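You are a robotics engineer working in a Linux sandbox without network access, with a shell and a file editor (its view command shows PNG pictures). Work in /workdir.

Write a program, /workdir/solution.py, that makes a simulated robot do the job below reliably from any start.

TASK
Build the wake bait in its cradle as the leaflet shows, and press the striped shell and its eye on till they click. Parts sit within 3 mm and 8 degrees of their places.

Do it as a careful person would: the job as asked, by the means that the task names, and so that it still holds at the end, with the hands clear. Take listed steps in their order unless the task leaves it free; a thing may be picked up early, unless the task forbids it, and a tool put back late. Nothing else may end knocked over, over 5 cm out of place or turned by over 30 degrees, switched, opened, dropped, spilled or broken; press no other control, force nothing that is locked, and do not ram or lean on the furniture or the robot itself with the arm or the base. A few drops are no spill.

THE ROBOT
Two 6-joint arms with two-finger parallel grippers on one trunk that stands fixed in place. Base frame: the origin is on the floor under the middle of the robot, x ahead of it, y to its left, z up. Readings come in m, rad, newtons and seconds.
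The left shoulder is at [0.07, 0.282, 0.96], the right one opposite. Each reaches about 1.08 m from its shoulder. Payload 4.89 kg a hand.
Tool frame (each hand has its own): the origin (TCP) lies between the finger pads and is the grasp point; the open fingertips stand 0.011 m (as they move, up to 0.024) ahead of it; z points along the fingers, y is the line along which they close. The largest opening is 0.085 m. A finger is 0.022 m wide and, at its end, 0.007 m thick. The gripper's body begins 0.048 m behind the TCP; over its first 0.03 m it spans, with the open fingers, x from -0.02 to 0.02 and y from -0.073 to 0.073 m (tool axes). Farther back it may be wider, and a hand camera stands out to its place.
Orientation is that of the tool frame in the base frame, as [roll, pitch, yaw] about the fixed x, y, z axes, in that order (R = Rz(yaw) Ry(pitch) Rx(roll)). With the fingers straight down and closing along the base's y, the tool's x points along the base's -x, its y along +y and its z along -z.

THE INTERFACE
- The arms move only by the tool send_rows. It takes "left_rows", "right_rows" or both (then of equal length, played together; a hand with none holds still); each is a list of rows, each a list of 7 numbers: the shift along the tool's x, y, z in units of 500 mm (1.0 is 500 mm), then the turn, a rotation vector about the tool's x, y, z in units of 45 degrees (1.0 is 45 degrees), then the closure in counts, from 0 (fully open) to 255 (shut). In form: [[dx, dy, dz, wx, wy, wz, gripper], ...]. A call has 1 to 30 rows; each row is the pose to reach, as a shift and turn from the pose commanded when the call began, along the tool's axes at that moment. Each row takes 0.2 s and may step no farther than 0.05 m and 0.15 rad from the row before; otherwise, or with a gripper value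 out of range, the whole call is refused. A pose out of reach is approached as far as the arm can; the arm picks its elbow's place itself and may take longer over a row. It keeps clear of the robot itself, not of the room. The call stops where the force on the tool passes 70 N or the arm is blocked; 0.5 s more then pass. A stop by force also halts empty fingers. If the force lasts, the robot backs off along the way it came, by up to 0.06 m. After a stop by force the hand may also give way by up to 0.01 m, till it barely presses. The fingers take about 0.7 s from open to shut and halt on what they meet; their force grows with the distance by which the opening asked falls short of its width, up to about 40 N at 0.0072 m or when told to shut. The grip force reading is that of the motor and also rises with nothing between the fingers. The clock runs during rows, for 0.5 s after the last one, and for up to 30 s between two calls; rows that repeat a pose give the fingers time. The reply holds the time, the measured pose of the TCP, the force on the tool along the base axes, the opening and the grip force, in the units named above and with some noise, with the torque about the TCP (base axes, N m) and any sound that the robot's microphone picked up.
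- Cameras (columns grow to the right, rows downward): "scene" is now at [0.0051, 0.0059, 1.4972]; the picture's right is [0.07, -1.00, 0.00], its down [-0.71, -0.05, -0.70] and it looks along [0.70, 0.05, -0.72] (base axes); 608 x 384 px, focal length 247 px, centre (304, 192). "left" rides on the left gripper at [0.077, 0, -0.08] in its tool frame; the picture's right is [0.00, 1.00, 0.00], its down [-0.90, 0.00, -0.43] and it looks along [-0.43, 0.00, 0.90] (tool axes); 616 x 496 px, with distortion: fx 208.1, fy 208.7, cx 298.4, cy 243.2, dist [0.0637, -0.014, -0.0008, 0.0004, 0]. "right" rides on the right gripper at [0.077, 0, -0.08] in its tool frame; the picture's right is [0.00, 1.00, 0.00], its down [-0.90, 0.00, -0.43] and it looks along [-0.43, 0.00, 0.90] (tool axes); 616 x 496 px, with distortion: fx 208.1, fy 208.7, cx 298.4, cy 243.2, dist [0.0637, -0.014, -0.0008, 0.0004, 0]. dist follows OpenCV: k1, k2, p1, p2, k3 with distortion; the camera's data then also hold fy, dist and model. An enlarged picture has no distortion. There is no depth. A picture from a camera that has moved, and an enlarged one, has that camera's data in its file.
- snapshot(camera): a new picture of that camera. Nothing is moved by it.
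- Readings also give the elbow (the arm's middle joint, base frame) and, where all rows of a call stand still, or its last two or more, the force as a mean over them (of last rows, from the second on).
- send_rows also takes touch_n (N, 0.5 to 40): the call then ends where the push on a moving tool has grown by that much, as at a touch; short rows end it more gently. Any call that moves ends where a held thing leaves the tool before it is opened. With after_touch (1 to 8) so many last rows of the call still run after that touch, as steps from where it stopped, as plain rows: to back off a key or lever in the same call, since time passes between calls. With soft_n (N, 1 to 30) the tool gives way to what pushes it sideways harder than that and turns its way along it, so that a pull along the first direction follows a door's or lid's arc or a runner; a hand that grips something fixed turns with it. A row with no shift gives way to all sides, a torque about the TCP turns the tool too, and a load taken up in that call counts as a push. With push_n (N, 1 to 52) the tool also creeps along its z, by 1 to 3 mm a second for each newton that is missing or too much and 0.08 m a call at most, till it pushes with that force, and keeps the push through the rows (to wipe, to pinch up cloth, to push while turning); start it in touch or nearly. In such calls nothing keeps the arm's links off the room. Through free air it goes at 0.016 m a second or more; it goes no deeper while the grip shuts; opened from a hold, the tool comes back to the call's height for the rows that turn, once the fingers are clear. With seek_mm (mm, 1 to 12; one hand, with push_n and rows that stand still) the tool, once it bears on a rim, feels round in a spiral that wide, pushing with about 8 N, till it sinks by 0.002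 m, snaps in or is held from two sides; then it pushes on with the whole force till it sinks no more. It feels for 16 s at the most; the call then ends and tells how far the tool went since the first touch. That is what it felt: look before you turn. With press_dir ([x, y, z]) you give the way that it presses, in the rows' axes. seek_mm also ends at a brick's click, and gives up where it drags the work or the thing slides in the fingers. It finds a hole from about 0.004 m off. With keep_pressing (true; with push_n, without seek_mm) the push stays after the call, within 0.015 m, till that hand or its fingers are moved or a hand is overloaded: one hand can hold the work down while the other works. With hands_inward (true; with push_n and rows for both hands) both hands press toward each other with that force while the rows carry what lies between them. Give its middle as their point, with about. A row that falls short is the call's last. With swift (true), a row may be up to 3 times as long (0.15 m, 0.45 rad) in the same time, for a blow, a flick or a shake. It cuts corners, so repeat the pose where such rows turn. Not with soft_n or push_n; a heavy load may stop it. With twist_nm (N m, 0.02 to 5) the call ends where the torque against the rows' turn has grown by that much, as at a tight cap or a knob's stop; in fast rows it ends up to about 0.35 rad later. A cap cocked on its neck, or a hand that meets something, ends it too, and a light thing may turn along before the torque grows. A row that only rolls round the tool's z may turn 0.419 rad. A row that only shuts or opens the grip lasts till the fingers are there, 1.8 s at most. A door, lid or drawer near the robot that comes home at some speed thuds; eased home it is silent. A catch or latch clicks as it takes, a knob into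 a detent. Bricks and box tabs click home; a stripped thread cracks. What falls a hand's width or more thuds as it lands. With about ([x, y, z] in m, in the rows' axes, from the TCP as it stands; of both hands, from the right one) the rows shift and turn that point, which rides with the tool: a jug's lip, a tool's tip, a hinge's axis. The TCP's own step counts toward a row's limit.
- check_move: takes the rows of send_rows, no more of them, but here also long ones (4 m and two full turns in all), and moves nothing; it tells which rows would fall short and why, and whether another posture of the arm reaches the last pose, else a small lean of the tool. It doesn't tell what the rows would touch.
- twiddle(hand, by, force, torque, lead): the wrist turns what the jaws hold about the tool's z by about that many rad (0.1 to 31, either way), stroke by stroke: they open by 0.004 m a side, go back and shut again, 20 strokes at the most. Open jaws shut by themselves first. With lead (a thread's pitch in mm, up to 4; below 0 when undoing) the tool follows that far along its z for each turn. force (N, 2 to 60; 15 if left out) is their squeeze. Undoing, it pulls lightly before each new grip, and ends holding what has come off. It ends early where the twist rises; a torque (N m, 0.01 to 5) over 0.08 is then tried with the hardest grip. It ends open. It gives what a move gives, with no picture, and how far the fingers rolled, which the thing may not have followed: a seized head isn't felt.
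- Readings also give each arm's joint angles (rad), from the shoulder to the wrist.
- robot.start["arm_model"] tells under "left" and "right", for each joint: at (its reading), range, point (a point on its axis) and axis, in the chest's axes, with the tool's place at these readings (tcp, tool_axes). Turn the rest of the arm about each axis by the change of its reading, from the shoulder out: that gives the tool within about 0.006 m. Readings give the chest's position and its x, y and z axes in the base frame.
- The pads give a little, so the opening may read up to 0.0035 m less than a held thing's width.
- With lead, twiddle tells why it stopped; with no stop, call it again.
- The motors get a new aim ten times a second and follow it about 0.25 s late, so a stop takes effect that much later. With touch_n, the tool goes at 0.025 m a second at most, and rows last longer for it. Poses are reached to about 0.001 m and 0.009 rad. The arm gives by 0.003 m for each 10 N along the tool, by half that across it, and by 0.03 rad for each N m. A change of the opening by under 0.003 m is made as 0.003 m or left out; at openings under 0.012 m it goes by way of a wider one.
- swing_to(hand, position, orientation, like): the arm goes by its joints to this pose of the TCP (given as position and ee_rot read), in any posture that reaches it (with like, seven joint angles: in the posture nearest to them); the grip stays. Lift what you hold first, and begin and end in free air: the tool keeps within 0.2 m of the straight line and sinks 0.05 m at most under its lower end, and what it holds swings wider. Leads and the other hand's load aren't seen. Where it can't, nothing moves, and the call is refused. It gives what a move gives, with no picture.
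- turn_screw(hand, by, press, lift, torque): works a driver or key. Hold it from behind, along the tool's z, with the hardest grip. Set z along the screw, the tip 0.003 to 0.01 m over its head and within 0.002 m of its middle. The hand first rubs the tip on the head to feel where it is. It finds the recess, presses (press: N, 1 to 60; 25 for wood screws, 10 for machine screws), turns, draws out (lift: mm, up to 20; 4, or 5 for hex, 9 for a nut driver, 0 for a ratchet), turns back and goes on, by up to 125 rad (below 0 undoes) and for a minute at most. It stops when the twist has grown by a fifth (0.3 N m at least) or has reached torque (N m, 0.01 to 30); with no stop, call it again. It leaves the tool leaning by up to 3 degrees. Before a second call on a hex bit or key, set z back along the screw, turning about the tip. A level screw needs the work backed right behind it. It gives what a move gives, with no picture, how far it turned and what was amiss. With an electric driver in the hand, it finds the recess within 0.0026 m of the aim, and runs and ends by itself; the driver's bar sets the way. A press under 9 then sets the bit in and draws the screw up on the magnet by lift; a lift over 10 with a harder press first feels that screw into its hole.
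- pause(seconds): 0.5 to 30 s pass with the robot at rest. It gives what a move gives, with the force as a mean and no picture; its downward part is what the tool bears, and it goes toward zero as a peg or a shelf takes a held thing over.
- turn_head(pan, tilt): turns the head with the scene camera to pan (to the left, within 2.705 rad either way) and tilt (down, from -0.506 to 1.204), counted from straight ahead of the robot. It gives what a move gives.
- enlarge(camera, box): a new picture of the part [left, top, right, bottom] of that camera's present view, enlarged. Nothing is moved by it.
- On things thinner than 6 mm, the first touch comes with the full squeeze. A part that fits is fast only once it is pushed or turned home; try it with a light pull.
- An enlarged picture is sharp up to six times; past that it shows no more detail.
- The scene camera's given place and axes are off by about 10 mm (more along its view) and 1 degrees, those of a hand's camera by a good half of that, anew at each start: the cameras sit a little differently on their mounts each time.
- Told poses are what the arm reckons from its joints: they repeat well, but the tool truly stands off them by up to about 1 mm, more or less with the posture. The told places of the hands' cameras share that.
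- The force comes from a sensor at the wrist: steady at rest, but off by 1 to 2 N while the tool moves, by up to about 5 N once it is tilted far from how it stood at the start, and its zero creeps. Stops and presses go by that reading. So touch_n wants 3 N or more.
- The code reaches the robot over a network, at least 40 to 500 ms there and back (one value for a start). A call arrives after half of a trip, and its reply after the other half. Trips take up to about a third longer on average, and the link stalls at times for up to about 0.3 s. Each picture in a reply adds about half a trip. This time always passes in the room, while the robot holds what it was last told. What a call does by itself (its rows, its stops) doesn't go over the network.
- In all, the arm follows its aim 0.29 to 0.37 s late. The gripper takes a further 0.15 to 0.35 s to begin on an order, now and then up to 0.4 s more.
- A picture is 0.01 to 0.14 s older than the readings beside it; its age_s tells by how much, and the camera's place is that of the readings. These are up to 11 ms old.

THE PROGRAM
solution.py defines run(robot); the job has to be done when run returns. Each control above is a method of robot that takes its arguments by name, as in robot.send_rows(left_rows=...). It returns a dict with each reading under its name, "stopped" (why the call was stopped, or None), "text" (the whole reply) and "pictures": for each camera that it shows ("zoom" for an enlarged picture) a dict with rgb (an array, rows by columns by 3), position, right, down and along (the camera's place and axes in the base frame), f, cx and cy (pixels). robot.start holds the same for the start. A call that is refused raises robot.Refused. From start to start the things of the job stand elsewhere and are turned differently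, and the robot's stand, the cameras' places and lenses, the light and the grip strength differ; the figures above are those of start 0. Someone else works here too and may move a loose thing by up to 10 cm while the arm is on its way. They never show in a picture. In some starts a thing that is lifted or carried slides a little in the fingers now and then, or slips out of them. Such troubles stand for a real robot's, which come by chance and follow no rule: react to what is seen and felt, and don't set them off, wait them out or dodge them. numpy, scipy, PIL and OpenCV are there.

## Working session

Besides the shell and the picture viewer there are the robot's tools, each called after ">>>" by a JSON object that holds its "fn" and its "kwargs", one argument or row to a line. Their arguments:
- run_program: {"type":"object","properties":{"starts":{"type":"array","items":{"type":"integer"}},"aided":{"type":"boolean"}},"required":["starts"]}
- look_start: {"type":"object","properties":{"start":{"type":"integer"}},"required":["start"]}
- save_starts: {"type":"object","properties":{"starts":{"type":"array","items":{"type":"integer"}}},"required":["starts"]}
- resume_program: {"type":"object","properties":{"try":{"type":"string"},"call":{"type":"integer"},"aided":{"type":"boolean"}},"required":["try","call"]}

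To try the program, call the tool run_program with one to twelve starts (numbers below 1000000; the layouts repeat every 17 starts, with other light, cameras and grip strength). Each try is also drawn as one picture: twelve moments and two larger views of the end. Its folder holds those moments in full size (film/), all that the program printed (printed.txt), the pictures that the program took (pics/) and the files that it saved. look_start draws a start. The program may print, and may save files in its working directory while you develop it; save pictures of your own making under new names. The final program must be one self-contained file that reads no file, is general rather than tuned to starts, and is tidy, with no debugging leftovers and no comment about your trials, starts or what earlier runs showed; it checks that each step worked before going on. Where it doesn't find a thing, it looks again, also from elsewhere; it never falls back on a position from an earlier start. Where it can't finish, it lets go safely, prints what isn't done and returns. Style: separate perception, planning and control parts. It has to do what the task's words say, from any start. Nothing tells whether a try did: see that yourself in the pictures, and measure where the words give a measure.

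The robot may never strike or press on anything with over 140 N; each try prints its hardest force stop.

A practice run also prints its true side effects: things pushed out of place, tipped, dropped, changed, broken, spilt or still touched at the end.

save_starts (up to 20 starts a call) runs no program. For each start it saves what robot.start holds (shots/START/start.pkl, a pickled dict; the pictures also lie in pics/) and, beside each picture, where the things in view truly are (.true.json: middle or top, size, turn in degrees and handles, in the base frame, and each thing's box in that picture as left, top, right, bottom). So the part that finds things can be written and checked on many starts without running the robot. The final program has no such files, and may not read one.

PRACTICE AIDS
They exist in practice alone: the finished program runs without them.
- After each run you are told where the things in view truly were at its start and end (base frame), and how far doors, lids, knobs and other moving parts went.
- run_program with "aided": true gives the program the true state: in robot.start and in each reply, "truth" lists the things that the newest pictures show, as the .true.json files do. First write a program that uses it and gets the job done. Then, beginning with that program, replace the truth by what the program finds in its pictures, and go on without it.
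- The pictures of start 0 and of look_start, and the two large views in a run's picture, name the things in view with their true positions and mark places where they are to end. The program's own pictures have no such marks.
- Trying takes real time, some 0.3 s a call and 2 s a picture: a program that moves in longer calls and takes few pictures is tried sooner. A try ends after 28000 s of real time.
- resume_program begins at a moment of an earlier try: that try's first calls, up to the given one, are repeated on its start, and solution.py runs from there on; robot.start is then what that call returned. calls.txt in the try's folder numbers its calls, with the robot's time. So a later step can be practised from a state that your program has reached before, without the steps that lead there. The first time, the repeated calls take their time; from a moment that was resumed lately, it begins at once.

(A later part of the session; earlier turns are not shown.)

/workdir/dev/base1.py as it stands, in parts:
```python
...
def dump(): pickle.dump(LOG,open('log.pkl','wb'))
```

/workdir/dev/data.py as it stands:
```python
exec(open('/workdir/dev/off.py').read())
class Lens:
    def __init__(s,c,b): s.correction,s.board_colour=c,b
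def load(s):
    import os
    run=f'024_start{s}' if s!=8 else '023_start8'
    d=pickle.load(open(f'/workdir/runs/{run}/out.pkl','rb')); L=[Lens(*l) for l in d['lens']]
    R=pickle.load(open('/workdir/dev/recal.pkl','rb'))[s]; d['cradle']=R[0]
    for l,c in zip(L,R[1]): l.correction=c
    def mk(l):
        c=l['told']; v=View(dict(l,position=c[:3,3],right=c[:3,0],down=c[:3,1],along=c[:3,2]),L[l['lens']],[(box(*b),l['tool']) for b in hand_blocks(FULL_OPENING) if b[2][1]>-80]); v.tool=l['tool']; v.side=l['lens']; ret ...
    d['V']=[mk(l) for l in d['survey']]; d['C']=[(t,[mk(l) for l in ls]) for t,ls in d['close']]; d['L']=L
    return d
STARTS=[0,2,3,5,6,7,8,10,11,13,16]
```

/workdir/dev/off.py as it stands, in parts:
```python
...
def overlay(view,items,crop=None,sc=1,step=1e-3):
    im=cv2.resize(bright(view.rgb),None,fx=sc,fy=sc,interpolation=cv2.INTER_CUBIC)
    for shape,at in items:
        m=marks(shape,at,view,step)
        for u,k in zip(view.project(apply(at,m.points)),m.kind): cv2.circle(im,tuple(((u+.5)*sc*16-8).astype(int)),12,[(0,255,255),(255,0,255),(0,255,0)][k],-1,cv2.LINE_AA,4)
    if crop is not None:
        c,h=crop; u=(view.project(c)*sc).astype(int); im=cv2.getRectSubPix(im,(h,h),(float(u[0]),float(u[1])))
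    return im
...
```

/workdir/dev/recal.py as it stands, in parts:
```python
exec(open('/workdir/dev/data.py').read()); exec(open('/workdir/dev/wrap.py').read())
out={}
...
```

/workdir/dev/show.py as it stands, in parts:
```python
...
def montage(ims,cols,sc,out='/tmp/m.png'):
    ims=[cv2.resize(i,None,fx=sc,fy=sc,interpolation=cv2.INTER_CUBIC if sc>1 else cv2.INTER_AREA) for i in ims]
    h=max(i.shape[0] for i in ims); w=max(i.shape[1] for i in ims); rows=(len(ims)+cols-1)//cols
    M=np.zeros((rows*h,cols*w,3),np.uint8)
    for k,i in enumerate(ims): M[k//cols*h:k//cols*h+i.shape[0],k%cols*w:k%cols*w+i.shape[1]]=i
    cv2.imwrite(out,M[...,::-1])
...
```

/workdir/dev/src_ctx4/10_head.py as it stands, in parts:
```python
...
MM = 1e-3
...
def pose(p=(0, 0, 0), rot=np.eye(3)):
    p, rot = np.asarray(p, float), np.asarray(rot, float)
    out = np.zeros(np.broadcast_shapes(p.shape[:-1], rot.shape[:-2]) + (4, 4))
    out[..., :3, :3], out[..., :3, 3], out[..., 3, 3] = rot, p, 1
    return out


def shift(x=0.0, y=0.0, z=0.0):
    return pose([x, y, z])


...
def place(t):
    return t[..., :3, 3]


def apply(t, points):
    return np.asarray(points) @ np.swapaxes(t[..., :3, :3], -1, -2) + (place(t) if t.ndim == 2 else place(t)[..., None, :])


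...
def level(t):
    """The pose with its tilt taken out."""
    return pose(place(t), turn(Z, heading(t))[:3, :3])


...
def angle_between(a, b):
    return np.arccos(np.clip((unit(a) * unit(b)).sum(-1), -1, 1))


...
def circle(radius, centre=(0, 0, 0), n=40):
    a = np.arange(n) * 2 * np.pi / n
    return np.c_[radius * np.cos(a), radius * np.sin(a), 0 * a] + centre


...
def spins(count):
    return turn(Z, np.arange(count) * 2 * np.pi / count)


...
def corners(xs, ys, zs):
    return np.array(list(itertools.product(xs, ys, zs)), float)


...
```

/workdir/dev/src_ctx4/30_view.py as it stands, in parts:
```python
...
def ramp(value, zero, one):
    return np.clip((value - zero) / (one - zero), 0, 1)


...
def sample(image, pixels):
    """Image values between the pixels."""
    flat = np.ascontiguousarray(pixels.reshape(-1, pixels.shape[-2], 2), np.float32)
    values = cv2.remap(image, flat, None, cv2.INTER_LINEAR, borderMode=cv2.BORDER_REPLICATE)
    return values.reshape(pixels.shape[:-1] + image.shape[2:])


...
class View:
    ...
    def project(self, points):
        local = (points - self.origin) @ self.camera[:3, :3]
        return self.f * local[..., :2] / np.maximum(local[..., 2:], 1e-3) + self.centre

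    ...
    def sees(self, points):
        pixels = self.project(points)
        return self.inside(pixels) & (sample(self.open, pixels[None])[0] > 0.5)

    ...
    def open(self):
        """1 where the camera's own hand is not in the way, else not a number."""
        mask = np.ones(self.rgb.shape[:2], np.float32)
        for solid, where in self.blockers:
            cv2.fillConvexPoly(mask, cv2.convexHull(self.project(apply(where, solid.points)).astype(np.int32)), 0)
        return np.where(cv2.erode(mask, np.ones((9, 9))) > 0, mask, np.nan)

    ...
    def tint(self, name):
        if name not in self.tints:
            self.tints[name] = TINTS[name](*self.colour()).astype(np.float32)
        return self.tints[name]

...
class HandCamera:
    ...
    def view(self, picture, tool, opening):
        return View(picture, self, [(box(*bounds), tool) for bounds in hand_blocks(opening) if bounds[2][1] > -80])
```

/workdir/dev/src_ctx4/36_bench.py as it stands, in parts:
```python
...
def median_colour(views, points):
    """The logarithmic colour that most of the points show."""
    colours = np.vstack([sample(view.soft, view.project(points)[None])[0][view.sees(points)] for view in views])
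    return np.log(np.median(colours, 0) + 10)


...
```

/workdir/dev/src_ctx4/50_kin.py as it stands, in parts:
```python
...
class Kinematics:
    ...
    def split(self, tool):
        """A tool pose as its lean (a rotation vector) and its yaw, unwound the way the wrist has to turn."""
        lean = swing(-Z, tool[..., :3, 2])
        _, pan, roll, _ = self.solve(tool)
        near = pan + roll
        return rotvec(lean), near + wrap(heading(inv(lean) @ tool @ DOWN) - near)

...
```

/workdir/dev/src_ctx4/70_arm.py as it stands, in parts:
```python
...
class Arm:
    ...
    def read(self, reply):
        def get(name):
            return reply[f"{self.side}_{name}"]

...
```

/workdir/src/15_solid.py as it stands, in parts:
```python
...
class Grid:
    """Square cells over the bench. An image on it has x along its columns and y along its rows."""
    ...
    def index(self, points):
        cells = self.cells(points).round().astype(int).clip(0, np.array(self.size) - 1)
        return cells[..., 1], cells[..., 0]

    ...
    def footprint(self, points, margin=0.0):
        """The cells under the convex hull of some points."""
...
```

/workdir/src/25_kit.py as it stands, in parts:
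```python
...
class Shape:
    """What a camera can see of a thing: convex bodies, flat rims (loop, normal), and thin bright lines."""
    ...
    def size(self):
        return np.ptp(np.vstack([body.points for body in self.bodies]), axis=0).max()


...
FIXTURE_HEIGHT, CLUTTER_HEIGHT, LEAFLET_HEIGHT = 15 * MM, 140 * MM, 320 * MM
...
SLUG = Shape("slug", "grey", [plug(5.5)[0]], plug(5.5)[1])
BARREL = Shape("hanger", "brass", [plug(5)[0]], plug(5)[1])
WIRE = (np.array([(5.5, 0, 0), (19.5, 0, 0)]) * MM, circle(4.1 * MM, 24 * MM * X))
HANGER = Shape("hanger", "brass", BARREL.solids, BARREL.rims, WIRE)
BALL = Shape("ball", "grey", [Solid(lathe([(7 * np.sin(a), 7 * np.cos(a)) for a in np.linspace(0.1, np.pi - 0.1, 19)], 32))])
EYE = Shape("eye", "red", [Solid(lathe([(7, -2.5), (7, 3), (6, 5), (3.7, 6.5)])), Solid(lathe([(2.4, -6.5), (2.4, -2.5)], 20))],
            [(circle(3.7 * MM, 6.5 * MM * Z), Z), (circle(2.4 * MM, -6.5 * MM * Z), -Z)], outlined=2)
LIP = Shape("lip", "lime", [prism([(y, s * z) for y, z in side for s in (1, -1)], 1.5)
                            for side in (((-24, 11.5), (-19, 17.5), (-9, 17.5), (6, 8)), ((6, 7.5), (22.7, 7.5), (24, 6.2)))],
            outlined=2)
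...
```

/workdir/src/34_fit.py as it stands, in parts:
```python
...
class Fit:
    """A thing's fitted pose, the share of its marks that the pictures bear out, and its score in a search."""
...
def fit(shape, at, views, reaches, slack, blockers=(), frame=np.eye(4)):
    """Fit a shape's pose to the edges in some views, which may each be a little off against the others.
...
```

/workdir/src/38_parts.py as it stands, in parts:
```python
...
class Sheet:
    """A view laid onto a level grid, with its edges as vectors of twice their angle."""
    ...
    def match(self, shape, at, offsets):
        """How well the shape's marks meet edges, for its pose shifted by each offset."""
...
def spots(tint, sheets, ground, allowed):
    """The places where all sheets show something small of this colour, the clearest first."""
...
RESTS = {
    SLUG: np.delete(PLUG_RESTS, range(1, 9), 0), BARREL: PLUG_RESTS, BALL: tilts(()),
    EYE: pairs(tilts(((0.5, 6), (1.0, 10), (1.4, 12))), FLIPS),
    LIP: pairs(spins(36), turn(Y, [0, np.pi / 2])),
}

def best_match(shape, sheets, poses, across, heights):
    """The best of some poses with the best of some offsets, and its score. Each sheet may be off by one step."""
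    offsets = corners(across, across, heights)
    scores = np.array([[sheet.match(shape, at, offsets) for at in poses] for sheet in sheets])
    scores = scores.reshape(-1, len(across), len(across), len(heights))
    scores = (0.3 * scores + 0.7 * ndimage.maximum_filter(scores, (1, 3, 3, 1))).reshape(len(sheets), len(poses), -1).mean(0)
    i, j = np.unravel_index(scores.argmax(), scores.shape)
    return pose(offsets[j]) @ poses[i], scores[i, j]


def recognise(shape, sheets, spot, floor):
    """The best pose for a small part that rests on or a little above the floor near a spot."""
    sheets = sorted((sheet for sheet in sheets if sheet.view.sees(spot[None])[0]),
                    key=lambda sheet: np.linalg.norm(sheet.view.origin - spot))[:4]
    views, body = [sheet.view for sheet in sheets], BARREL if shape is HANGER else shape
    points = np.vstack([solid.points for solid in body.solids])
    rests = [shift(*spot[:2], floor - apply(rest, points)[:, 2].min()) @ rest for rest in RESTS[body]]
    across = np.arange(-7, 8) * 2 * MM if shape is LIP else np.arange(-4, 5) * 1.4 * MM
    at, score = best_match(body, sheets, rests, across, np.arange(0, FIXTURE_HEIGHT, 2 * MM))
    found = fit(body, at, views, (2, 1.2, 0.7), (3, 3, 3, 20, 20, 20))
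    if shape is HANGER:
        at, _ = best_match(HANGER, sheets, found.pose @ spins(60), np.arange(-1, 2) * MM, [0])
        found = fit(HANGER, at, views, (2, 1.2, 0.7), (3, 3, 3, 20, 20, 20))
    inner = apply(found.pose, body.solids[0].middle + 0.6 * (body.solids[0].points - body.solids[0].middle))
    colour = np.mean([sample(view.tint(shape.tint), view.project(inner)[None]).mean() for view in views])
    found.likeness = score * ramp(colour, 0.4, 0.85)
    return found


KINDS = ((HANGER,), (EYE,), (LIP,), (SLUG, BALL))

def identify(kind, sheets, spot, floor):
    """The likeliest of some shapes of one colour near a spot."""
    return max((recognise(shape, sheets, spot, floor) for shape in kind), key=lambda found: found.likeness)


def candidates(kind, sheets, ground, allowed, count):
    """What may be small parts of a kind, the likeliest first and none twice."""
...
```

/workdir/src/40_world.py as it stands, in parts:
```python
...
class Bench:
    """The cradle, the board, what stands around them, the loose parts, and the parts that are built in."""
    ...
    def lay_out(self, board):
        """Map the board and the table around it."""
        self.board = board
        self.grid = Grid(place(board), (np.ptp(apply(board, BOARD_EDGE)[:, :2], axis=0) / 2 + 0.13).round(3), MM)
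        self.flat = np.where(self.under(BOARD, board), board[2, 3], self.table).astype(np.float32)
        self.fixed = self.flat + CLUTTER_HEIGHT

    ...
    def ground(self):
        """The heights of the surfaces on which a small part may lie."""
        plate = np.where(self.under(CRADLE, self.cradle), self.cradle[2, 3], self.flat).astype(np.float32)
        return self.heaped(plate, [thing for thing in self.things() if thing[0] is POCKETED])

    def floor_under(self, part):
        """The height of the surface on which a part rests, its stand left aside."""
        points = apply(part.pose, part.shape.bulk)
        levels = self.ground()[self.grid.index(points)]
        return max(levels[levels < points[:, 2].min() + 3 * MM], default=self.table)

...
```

```bash
cd /workdir; sed -i 's/found.likeness = score \* ramp(colour, 0.4, 0.85)/found.likeness = score * (ramp(colour, 0.1, 0.5) if shape is LIP else ramp(colour, 0.4, 0.85))/' src/38_parts.py
cat > /tmp/b.py <<'E'
exec(open('/workdir/dev/data.py').read())
NAME={HANGER:'hanger',SLUG:'slug',BALL:'ball',EYE:'eye',LIP:'lip'}
B=pickle.load(open('/workdir/dev/boards.pkl','rb')); out={}
for s in map(int,sys.argv[1:]):
    t0=time.time(); d=load(s); b=Bench(d['cradle']); V=d['V']; b.lay_out(level(B[s]))
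    pts=apply(b.board,corners(np.linspace(-.16,.16,17),np.linspace(-.27,.27,28),(0,)))
    for l in d['L']: l.board_colour=median_colour([v for v in V if v.lens is l],pts)
    G=b.ground(); res=[]; txt=[]
    for t,Vs in d['C']:
        kind=[k for k in KINDS if any(NAME[x] in t['name'] for x in k)][0]; c=np.array(t['centre'])
        g=Grid(c,0.05,MM); S=[Sheet(v,g,c[2]) for v in Vs]
        gr=G[b.grid.index(g.corner+g.cell*np.dstack(np.meshgrid(np.arange(g.size[0]),np.arange(g.size[1]))))]
        C=candidates(kind,S,gr,g.footprint(circle(0.025,c)),4)
        if not C: txt.append(t['name']+' NONE'); continue
        f=C[0]; cc=apply(f.pose,[0.012,0,0]) if f.shape is HANGER else place(f.pose); res.append((NAME[f.shape],f.pose))
        low=apply(f.pose,f.shape.bulk)[:,2].min()-b.floor_under(f)
        txt.append('%s>%s %.2f/%.2f e%.0f t%.0f(%s) h%.1f'%(t['name'].split()[-1][0],NAME[f.shape][0],f.likeness,f.support,np.linalg.norm(cc-c)*1e3,np.degrees(angle_between(f.pose[:3,2],Z)),t.get('tilt'),low*1e3)+(' [2nd %.2f/%.2f]'%(C[1].likeness,C[1].support) if len(C)>1 else ''))
    print(s,'t%.0f'%(time.time()-t0),' | '.join(txt)); pickle.dump(res,open(f'/workdir/dev/close{s}.pkl','wb'))
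E
(python3 /tmp/b.py 0 2 3 5 6 7 > /tmp/o1 2>&1 &  python3 /tmp/b.py 8 10 11 13 16 > /tmp/o2 2>&1; wait); cat /tmp/o1 /tmp/o2
```

```text
0 t5 e>e 0.15/1.00 e2 t1(0) h1.8 | l>l 0.44/0.65 e1 t1(0) h2.0 | h>h 0.54/0.76 e2 t0(0) h1.6 | h>h 0.53/0.92 e2 t0(0) h1.0 | h>h 0.52/0.83 e2 t0(0) h1.0 | h>h 0.50/0.86 e1 t3(3) h0.9 | b>b 0.58/0.82 e1 t3(0) h12.1 | s>s 0.45/0.80 e1 t0(0) h1.4 [2nd 0.18/0.19] | s>s 0.48/0.81 e1 t1(0) h0.4 [2nd 0.21/0.21] | s>s 0.44/0.91 e1 t91(90) h0.2 [2nd 0.11/0.06]
2 t5 l>l 0.44/0.70 e1 t1(0) h3.0 | h>h 0.45/0.77 e1 t18(18) h1.1 | e>e 0.18/0.99 e1 t0(0) h1.3 | h>h 0.54/0.90 e1 t0(0) h0.9 | h>h 0.47/0.75 e1 t0(0) h0.6 | h>h 0.57/0.89 e1 t0(0) h1.2 | s>s 0.44/0.70 e1 t1(0) h1.2 [2nd 0.17/0.26] | s>s 0.43/0.80 e1 t0(0) h1.5 [2nd 0.10/0.17] | s>s 0.29/0.35 e13 t94(0) h1.2 [2nd 0.25/0.28]
3 t4 h>h 0.54/0.87 e14 t92(90) h-23.4 [2nd 0.10/0.35] | e>e 0.16/0.98 e1 t0(0) h0.0 | l>l 0.41/0.49 e4 t0(0) h4.7 | hook hanger NONE | h>h 0.54/0.90 e1 t1(0) h-0.3 | h>h 0.50/0.78 e18 t90(90) h-24.8 [2nd 0.23/0.22] | b>b 0.55/0.67 e1 t5(0) h11.2 | s>s 0.44/0.87 e1 t90(90) h-0.5 | s>s 0.34/0.64 e2 t1(0) h0.0 | s>s 0.46/0.63 e3 t3(0) h0.0 [2nd 0.21/0.14]
5 t6 h>h 0.50/0.91 e1 t0(0) h0.7 | h>h 0.54/0.84 e1 t0(0) h0.9 | l>l 0.42/0.52 e4 t1(0) h5.4 | e>e 0.47/0.71 e1 t90(90) h0.7 | h>h 0.46/0.81 e1 t1(0) h8.8 | h>h 0.54/0.86 e1 t0(0) h0.8 | s>s 0.43/0.54 e2 t0(0) h0.6 [2nd 0.16/0.20] | s>s 0.45/0.47 e3 t3(0) h-0.1 [2nd 0.19/0.18] | s>s 0.46/0.75 e2 t0(0) h0.7 [2nd 0.32/0.28]
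6 t6 h>h 0.53/0.82 e1 t0(0) h0.3 | e>e 0.16/0.99 e1 t0(0) h-0.3 | l>l 0.38/0.55 e3 t1(0) h4.2 | h>h 0.47/0.69 e3 t90(90) h0.1 | h>h 0.48/0.62 e2 t0(0) h0.2 | h>h 0.56/0.92 e1 t0(0) h-0.2 [2nd 0.16/0.31] | b>b 0.57/0.81 e1 t1(0) h10.3 | s>s 0.42/0.76 e1 t1(0) h0.0 [2nd 0.18/0.20] | s>s 0.48/0.84 e1 t0(0) h0.1 [2nd 0.19/0.21] | s>s 0.46/0.77 e1 t0(0) h0.1 [2nd 0.20/0.23]
7 t4 l>l 0.42/0.72 e1 t0(0) h2.1 | h>h 0.54/0.88 e2 t0(0) h0.7 | e>e 0.12/0.99 e2 t0(0) h1.5 | h>h 0.53/0.74 e2 t0(0) h1.3 | h>h 0.51/0.94 e2 t0(0) h0.6 | h>h 0.51/0.64 e13 t90(90) h-21.9 | s>s 0.41/0.52 e2 t1(0) h1.7 | s>s 0.48/0.91 e2 t90(90) h0.8 [2nd 0.22/0.26] | s>s 0.42/0.79 e1 t0(0) h0.9 [2nd 0.21/0.20]
8 t4 h>h 0.58/0.86 e1 t0(0) h1.0 | l>l 0.41/0.48 e4 t0(0) h6.6 | e>e 0.20/0.97 e1 t1(0) h2.0 | h>h 0.35/0.88 e1 t0(0) h1.1 | h>h 0.55/0.89 e1 t11(11) h1.4 | h>h 0.55/0.83 e1 t0(0) h1.2 | b>b 0.57/0.82 e1 t2(0) h11.8 | s>s 0.42/0.76 e1 t0(0) h1.1 | s>s 0.44/0.41 e2 t94(90) h1.6 [2nd 0.26/0.20]
10 t5 h>h 0.57/0.81 e2 t0(0) h2.1 | l>l 0.42/0.73 e1 t1(0) h2.9 | e>e 0.15/0.69 e1 t5(180) h0.0 | h>h 0.41/0.81 e1 t0(0) h1.6 | h>h 0.55/0.90 e2 t0(0) h1.9 | h>h 0.54/0.80 e1 t0(0) h1.6 | s>s 0.45/0.77 e1 t0(0) h1.7 | s>s 0.45/0.73 e1 t0(0) h1.4 | s>s 0.45/0.56 e2 t0(0) h1.5 [2nd 0.22/0.26]
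11 t5 h>h 0.51/0.88 e15 t89(90) h-23.0 | e>e 0.15/0.94 e1 t1(0) h1.6 | l>l 0.44/0.61 e2 t4(0) h3.2 | h>h 0.55/0.86 e1 t0(0) h1.5 | h>h 0.53/0.78 e2 t0(0) h1.8 | h>h 0.55/0.91 e1 t0(0) h1.9 | s>s 0.32/0.85 e1 t0(0) h1.2 [2nd 0.26/0.35] | s>s 0.40/0.54 e1 t0(0) h2.5 [2nd 0.25/0.32] | s>s 0.44/0.74 e1 t0(0) h1.7 [2nd 0.20/0.19]
13 t5 e>e 0.55/0.98 e2 t179(180) h0.3 | l>l 0.42/0.75 e1 t2(0) h3.3 | h>h 0.54/0.90 e1 t0(0) h1.4 | h>h 0.50/0.82 e1 t0(0) h2.0 | h>h 0.46/0.82 e1 t1(0) h10.2 | h>h 0.54/0.83 e2 t0(0) h1.8 | s>s 0.29/0.46 e13 t89(0) h1.6 [2nd 0.23/0.35] | s>s 0.44/0.83 e1 t0(0) h2.2 [2nd 0.21/0.17] | s>s 0.49/0.74 e1 t0(0) h1.5 [2nd 0.19/0.23]
16 t6 h>h 0.54/0.87 e2 t0(0) h0.5 | h>h 0.44/0.91 e2 t16(16) h0.1 | l>l 0.43/0.67 e2 t1(0) h1.3 | e>e 0.15/0.99 e2 t0(0) h0.0 | h>h 0.54/0.91 e3 t0(0) h0.3 | h>h 0.53/0.94 e2 t0(0) h0.5 | s>s 0.38/0.72 e2 t2(0) h-0.2 [2nd 0.31/0.51] | s>s 0.28/0.31 e8 t1(0) h0.5 [2nd 0.14/0.17] | s>s 0.41/0.72 e2 t0(0) h0.1 [2nd 0.18/0.17]
```

```bash
cd /workdir; cat > /tmp/c.py <<'E'
exec(open('/workdir/dev/data.py').read())
ims=[]
for s,idx in ((3,(0,5)),(7,(5,)),(2,(8,)),(13,(6,)),(16,(7,)),(10,(2,)),(11,(0,))):
    d=load(s)
    for i in idx:
        t,Vs=d['C'][i]
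        for v in Vs: ims.append(overlay(v,[],(np.array(t['centre']),330)))
montage(ims,6,0.8)
E
python3 /tmp/c.py
```

```text
(no output)
```

View /tmp/m.png

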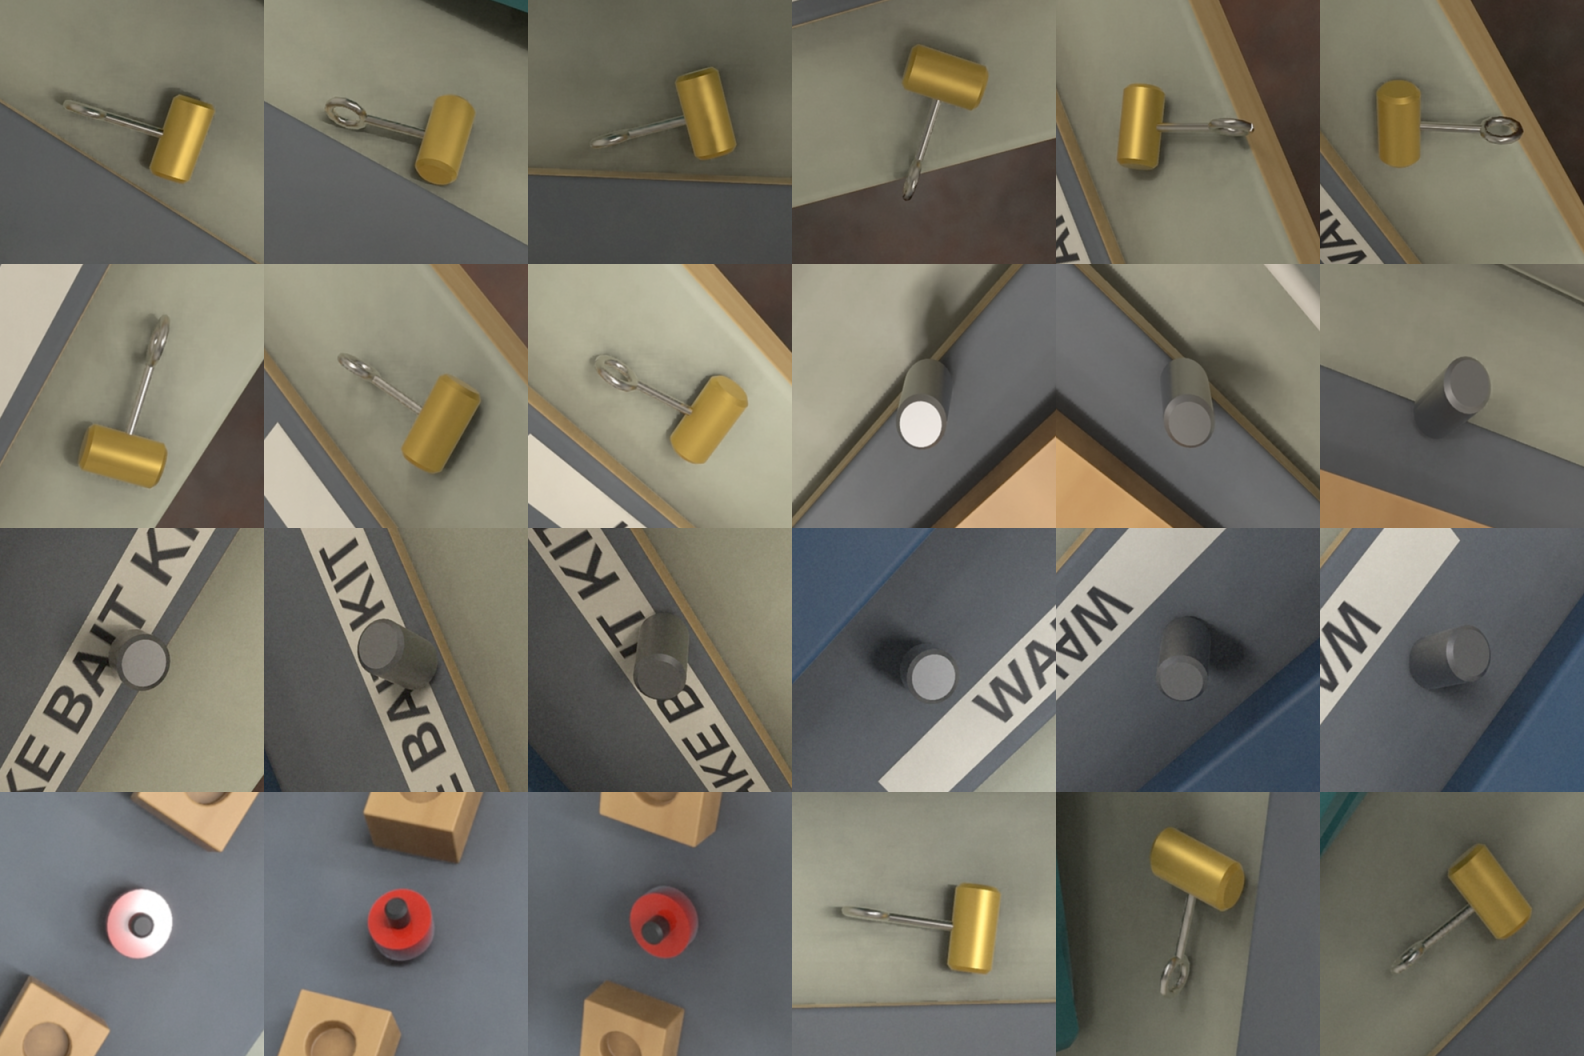

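```bash
cd /workdir; python3 - <<'E'
s=open('src/38_parts.py').read()
i=s.index('def best_match'); j=s.index('KINDS =')
s=s[:i]+'''def matches(shape, sheets, poses, across, heights):
    """Each pose at the best of some offsets, with its score, the best first. Each sheet may be off by one step."""
    offsets = corners(across, across, heights)
    scores = np.array([[sheet.match(shape, at, offsets) for at in poses] for sheet in sheets])
    scores = scores.reshape(-1, len(across), len(across), len(heights))
    scores = (0.3 * scores + 0.7 * ndimage.maximum_filter(scores, (1, 3, 3, 1))).reshape(len(sheets), len(poses), -1).mean(0)
    return [(pose(offsets[scores[i].argmax()]) @ poses[i], scores[i].max()) for i in np.argsort(-scores.max(1))]


def lowest(shape, at):
    return apply(at, shape.bulk)[..., 2].min(-1)


def coloured(shape, at, views):
    """How far the views show a shape's own colour at a pose (0 to 1)."""
    body = shape.solids[0]
    inner = apply(at, body.middle + 0.75 * (body.points - body.middle))
    share = np.median([sample(view.tint(shape.tint), view.project(inner)[None]).mean() for view in views])
    return ramp(share, 0.35, 0.75) if shape.tint == "grey" else ramp(share, 0.1, 0.4)


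def recognise(shape, sheets, spot, floor, close):
    """The best pose for a small part that rests on or a little above the floor near a spot; close views get a wider search."""
    sheets = sorted(sheets, key=lambda sheet: np.linalg.norm(sheet.view.origin - spot) + ~sheet.view.sees(spot[None])[0])[:4]
    sheets = sheets[:max(2, sum(sheet.view.sees(spot[None])[0] for sheet in sheets))]
    views, body = [sheet.view for sheet in sheets], BARREL if shape is HANGER else shape
    rests = [shift(*spot[:2], floor - lowest(body, rest)) @ rest for rest in RESTS[body]]
    steps = 8 if close or shape is LIP else 4
    across = np.arange(-steps, steps + 1) * (2 if shape is LIP else 1.4) * MM

    def refined(shape, at):
        return fit(shape, at, views, (2, 1.2, 0.7), (3, 3, 3, 20, 20, 20))

    fits = []
    for at, score in matches(body, sheets, rests, across, np.arange(0, FIXTURE_HEIGHT, 2 * MM))[:5 if close else 1]:
        fits.append(refined(body, at))
        fits[-1].likeness = score * coloured(body, fits[-1].pose, views)
    found = max(fits, key=lambda each: each.likeness * each.support)
    if shape is not HANGER:
        return found
    turned = found.pose @ spins(60)
    low = lowest(HANGER, turned)
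    wires = matches(BARE_WIRE, sheets, turned[low > min(floor, low.max()) - 4 * MM], np.arange(-1, 2) * MM, [0])
    best = max((refined(HANGER, at) for at, _ in wires[:5 if close else 1]), key=lambda each: each.support)
    return Fit(HANGER, best.pose, best.support, found.likeness)


'''+s[j:]
s=s.replace('''def identify(kind, sheets, spot, floor):''','''def identify(kind, sheets, spot, floor, close=False):''').replace('''max((recognise(shape, sheets, spot, floor) for shape in kind), key=lambda found: found.likeness)''','''max((recognise(shape, sheets, spot, floor, close) for shape in kind), key=lambda found: found.likeness * found.support ** close)''')
open('src/38_parts.py','w').write(s)
s=open('src/25_kit.py').read()
s=s.replace('''HANGER = Shape("hanger", "brass", BARREL.solids, BARREL.rims, WIRE)
''','''BARE_WIRE = Shape("hanger", "brass", BARREL.solids, lines=WIRE, outlined=0)
HANGER = Shape("hanger", "brass", BARREL.solids, BARREL.rims, WIRE)
''')
open('src/25_kit.py','w').write(s)
s=open('/tmp/b.py').read()
s=s.replace("C=candidates(kind,S,gr,g.footprint(circle(0.025,c)),4)","sp=c+[.003,-.003,0]\n        if 'hanger' in t['name']: sp=(spots('brass',S,gr,True)+[sp])[0]\n        C=[identify(kind,S,sp,G[b.grid.index(sp)],True)]; x=c+[0.02,0.018,0]; C.append(identify(kind,S,x,G[b.grid.index(x)],True))")
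s=s.replace("[2nd %.2f/%.2f]","[%.2f/%.2f]")
open('/tmp/b.py','w').write(s)
E
(python3 /tmp/b.py 0 2 3 5 6 7 > /tmp/o1 2>&1 &  python3 /tmp/b.py 8 10 11 13 16 > /tmp/o2 2>&1; wait); cat /tmp/o1 /tmp/o2
```

```text
0 t11 e>e 0.59/1.00 e2 t1(0) h1.5 [0.08/0.22] | l>l 0.41/0.74 e1 t0(0) h2.3 [0.29/0.44] | h>h 0.54/0.82 e1 t1(0) h1.1 [0.00/0.14] | h>h 0.53/0.92 e2 t0(0) h1.0 [0.00/0.29] | h>h 0.52/0.82 e2 t0(0) h1.0 [0.00/0.14] | h>h 0.50/0.86 e1 t3(3) h0.9 [0.30/0.31] | b>b 0.58/0.82 e1 t2(0) h12.1 [0.29/0.22] | s>s 0.45/0.81 e1 t0(0) h1.2 [0.00/0.36] | s>s 0.48/0.79 e1 t0(0) h0.4 [0.22/0.29] | s>s 0.46/0.92 e1 t91(90) h0.0 [0.17/0.23]
2 t11 l>l 0.41/0.55 e1 t1(0) h2.7 [0.31/0.18] | h>h 0.45/0.77 e1 t18(18) h1.1 [0.00/0.18] | e>e 0.59/0.98 e1 t0(0) h1.2 [0.03/0.16] | h>h 0.54/0.90 e1 t0(0) h0.9 [0.00/0.13] | h>h 0.47/0.76 e1 t0(0) h0.6 [0.00/0.31] | h>h 0.57/0.89 e1 t0(0) h1.2 [0.00/0.18] | s>s 0.44/0.65 e1 t0(0) h0.6 [0.54/0.75] | s>s 0.44/0.78 e1 t0(0) h1.4 [0.16/0.18] | s>s 0.45/0.84 e1 t0(0) h1.7 [0.18/0.26]
3 t11 h>h 0.54/0.85 e1 t91(90) h-2.1 [0.00/0.13] | e>e 0.59/0.97 e1 t0(0) h-0.2 [0.00/0.29] | l>l 0.40/0.67 e1 t0(0) h0.8 [0.28/0.36] | h>h 0.50/0.87 e1 t90(90) h-0.0 [0.00/0.09] | h>h 0.54/0.90 e1 t1(0) h-0.2 [0.00/0.21] | h>h 0.50/0.79 e1 t90(90) h-1.0 [0.00/0.27] | b>b 0.55/0.63 e1 t2(0) h11.2 [0.19/0.20] | s>s 0.44/0.87 e1 t90(90) h-0.5 [0.12/0.27] | s>s 0.39/0.81 e2 t1(0) h-0.1 [0.14/0.20] | s>s 0.45/0.61 e3 t2(0) h0.0 [0.16/0.20]
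5 t11 h>h 0.50/0.92 e1 t0(0) h0.7 [0.00/0.13] | h>h 0.54/0.84 e1 t0(0) h0.9 [0.26/0.24] | l>l 0.40/0.55 e2 t1(0) h2.4 [0.28/0.24] | e>e 0.45/0.74 e1 t90(90) h0.8 [0.00/0.12] | h>h 0.46/0.81 e1 t1(0) h8.8 [0.57/0.91] | h>h 0.54/0.87 e1 t0(0) h0.7 [0.00/0.13] | s>s 0.45/0.81 e1 t0(0) h0.9 [0.18/0.26] | s>s 0.44/0.58 e2 t3(0) h1.3 [0.17/0.26] | s>s 0.47/0.74 e2 t0(0) h0.9 [0.22/0.24]
6 t11 h>h 0.53/0.83 e1 t0(0) h0.2 [0.00/0.17] | e>e 0.58/0.99 e1 t0(0) h-0.1 [0.00/0.33] | l>l 0.39/0.73 e1 t0(0) h0.9 [0.27/0.32] | h>h 0.47/0.65 e2 t91(90) h-0.3 [0.00/0.21] | h>h 0.48/0.73 e1 t0(0) h0.1 [0.00/0.26] | h>h 0.56/0.93 e1 t0(0) h-0.2 [0.04/0.16] | b>b 0.58/0.85 e1 t4(0) h10.4 [0.17/0.24] | s>s 0.42/0.77 e1 t0(0) h0.0 [0.16/0.26] | s>s 0.47/0.75 e1 t0(0) h0.1 [0.20/0.30] | s>s 0.45/0.77 e1 t0(0) h-0.1 [0.18/0.27]
7 t11 l>l 0.39/0.67 e3 t1(0) h-0.1 [0.24/0.35] | h>h 0.54/0.89 e2 t0(0) h0.7 [0.37/0.30] | e>e 0.59/0.99 e2 t0(0) h1.5 [0.00/0.27] | h>h 0.53/0.74 e2 t0(0) h1.3 [0.00/0.32] | h>h 0.51/0.94 e2 t0(0) h0.7 [0.24/0.29] | h>h 0.51/0.78 e1 t90(90) h0.5 [0.00/0.42] | s>s 0.42/0.53 e2 t0(0) h2.0 [0.14/0.19] | s>s 0.47/0.90 e2 t90(90) h0.7 [0.13/0.10] | s>s 0.43/0.78 e1 t0(0) h0.9 [0.14/0.13]
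8 t12 h>h 0.58/0.86 e1 t0(0) h1.0 [0.00/0.17] | l>l 0.39/0.70 e1 t0(0) h2.6 [0.30/0.20] | e>e 0.59/0.96 e1 t0(0) h2.1 [0.01/0.21] | h>h 0.50/0.88 e1 t0(0) h1.1 [0.00/0.37] | h>h 0.55/0.89 e1 t11(11) h1.4 [0.00/0.22] | h>h 0.55/0.84 e1 t0(0) h1.2 [0.00/0.22] | b>b 0.58/0.83 e1 t1(0) h11.7 [0.21/0.23] | s>s 0.43/0.64 e2 t3(0) h-0.4 [0.16/0.23] | s>s 0.44/0.57 e1 t89(90) h0.6 [0.16/0.08]
10 t11 h>h 0.57/0.87 e1 t0(0) h2.0 [0.00/0.18] | l>l 0.41/0.68 e2 t1(0) h0.6 [0.28/0.19] | e>e 0.58/0.94 e1 t180(180) h0.9 [0.00/0.24] | h>h 0.52/0.81 e1 t0(0) h1.6 [0.00/0.21] | h>h 0.55/0.90 e2 t0(0) h1.9 [0.02/0.11] | h>h 0.54/0.80 e1 t0(0) h1.5 [0.00/0.29] | s>s 0.46/0.74 e1 t0(0) h1.6 [0.15/0.22] | s>s 0.47/0.77 e1 t0(0) h1.3 [0.19/0.23] | s>s 0.45/0.55 e2 t0(0) h1.5 [0.20/0.15]
11 t11 h>h 0.51/0.85 e1 t89(90) h0.7 [0.00/0.18] | e>e 0.57/0.94 e1 t1(0) h1.7 [0.00/0.26] | l>l 0.44/0.61 e2 t4(0) h3.2 [0.31/0.21] | h>h 0.55/0.87 e1 t0(0) h1.5 [0.00/0.33] | h>h 0.53/0.78 e2 t0(0) h1.8 [0.00/0.16] | h>h 0.55/0.91 e1 t0(0) h1.8 [0.13/0.22] | s>s 0.33/0.86 e1 t0(0) h1.2 [0.20/0.30] | s>s 0.40/0.74 e1 t0(0) h2.0 [0.00/0.20] | s>s 0.44/0.73 e1 t0(0) h1.8 [0.10/0.20]
13 t11 e>e 0.57/0.98 e2 t179(180) h0.1 [0.00/0.11] | l>l 0.40/0.68 e1 t1(0) h3.2 [0.28/0.31] | h>h 0.54/0.90 e1 t0(0) h1.4 [0.00/0.14] | h>h 0.27/0.37 e42 t82(0) h2.9 [0.00/0.29] | h>h 0.46/0.83 e1 t1(0) h10.3 [0.06/0.33] | h>h 0.54/0.84 e2 t0(0) h1.8 [0.00/0.16] | s>s 0.29/0.81 e1 t0(0) h1.9 [0.17/0.24] | s>s 0.45/0.77 e2 t1(0) h2.2 [0.14/0.25] | s>s 0.50/0.73 e1 t0(0) h1.5 [0.21/0.32]
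16 t11 h>h 0.54/0.88 e2 t0(0) h0.5 [0.00/0.16] | h>h 0.56/0.89 e49 t0(16) h0.4 [0.00/0.37] | l>l 0.40/0.58 e2 t1(0) h0.5 [0.24/0.20] | e>e 0.59/1.00 e2 t0(0) h0.2 [0.00/0.25] | h>h 0.54/0.91 e2 t0(0) h0.3 [0.00/0.38] | h>h 0.53/0.94 e2 t0(0) h0.5 [0.34/0.29] | s>s 0.41/0.73 e2 t2(0) h-0.2 [0.16/0.20] | s>s 0.44/0.48 e1 t4(0) h-0.4 [0.07/0.24] | s>s 0.43/0.75 e2 t1(0) h-0.1 [0.00/0.28]
```

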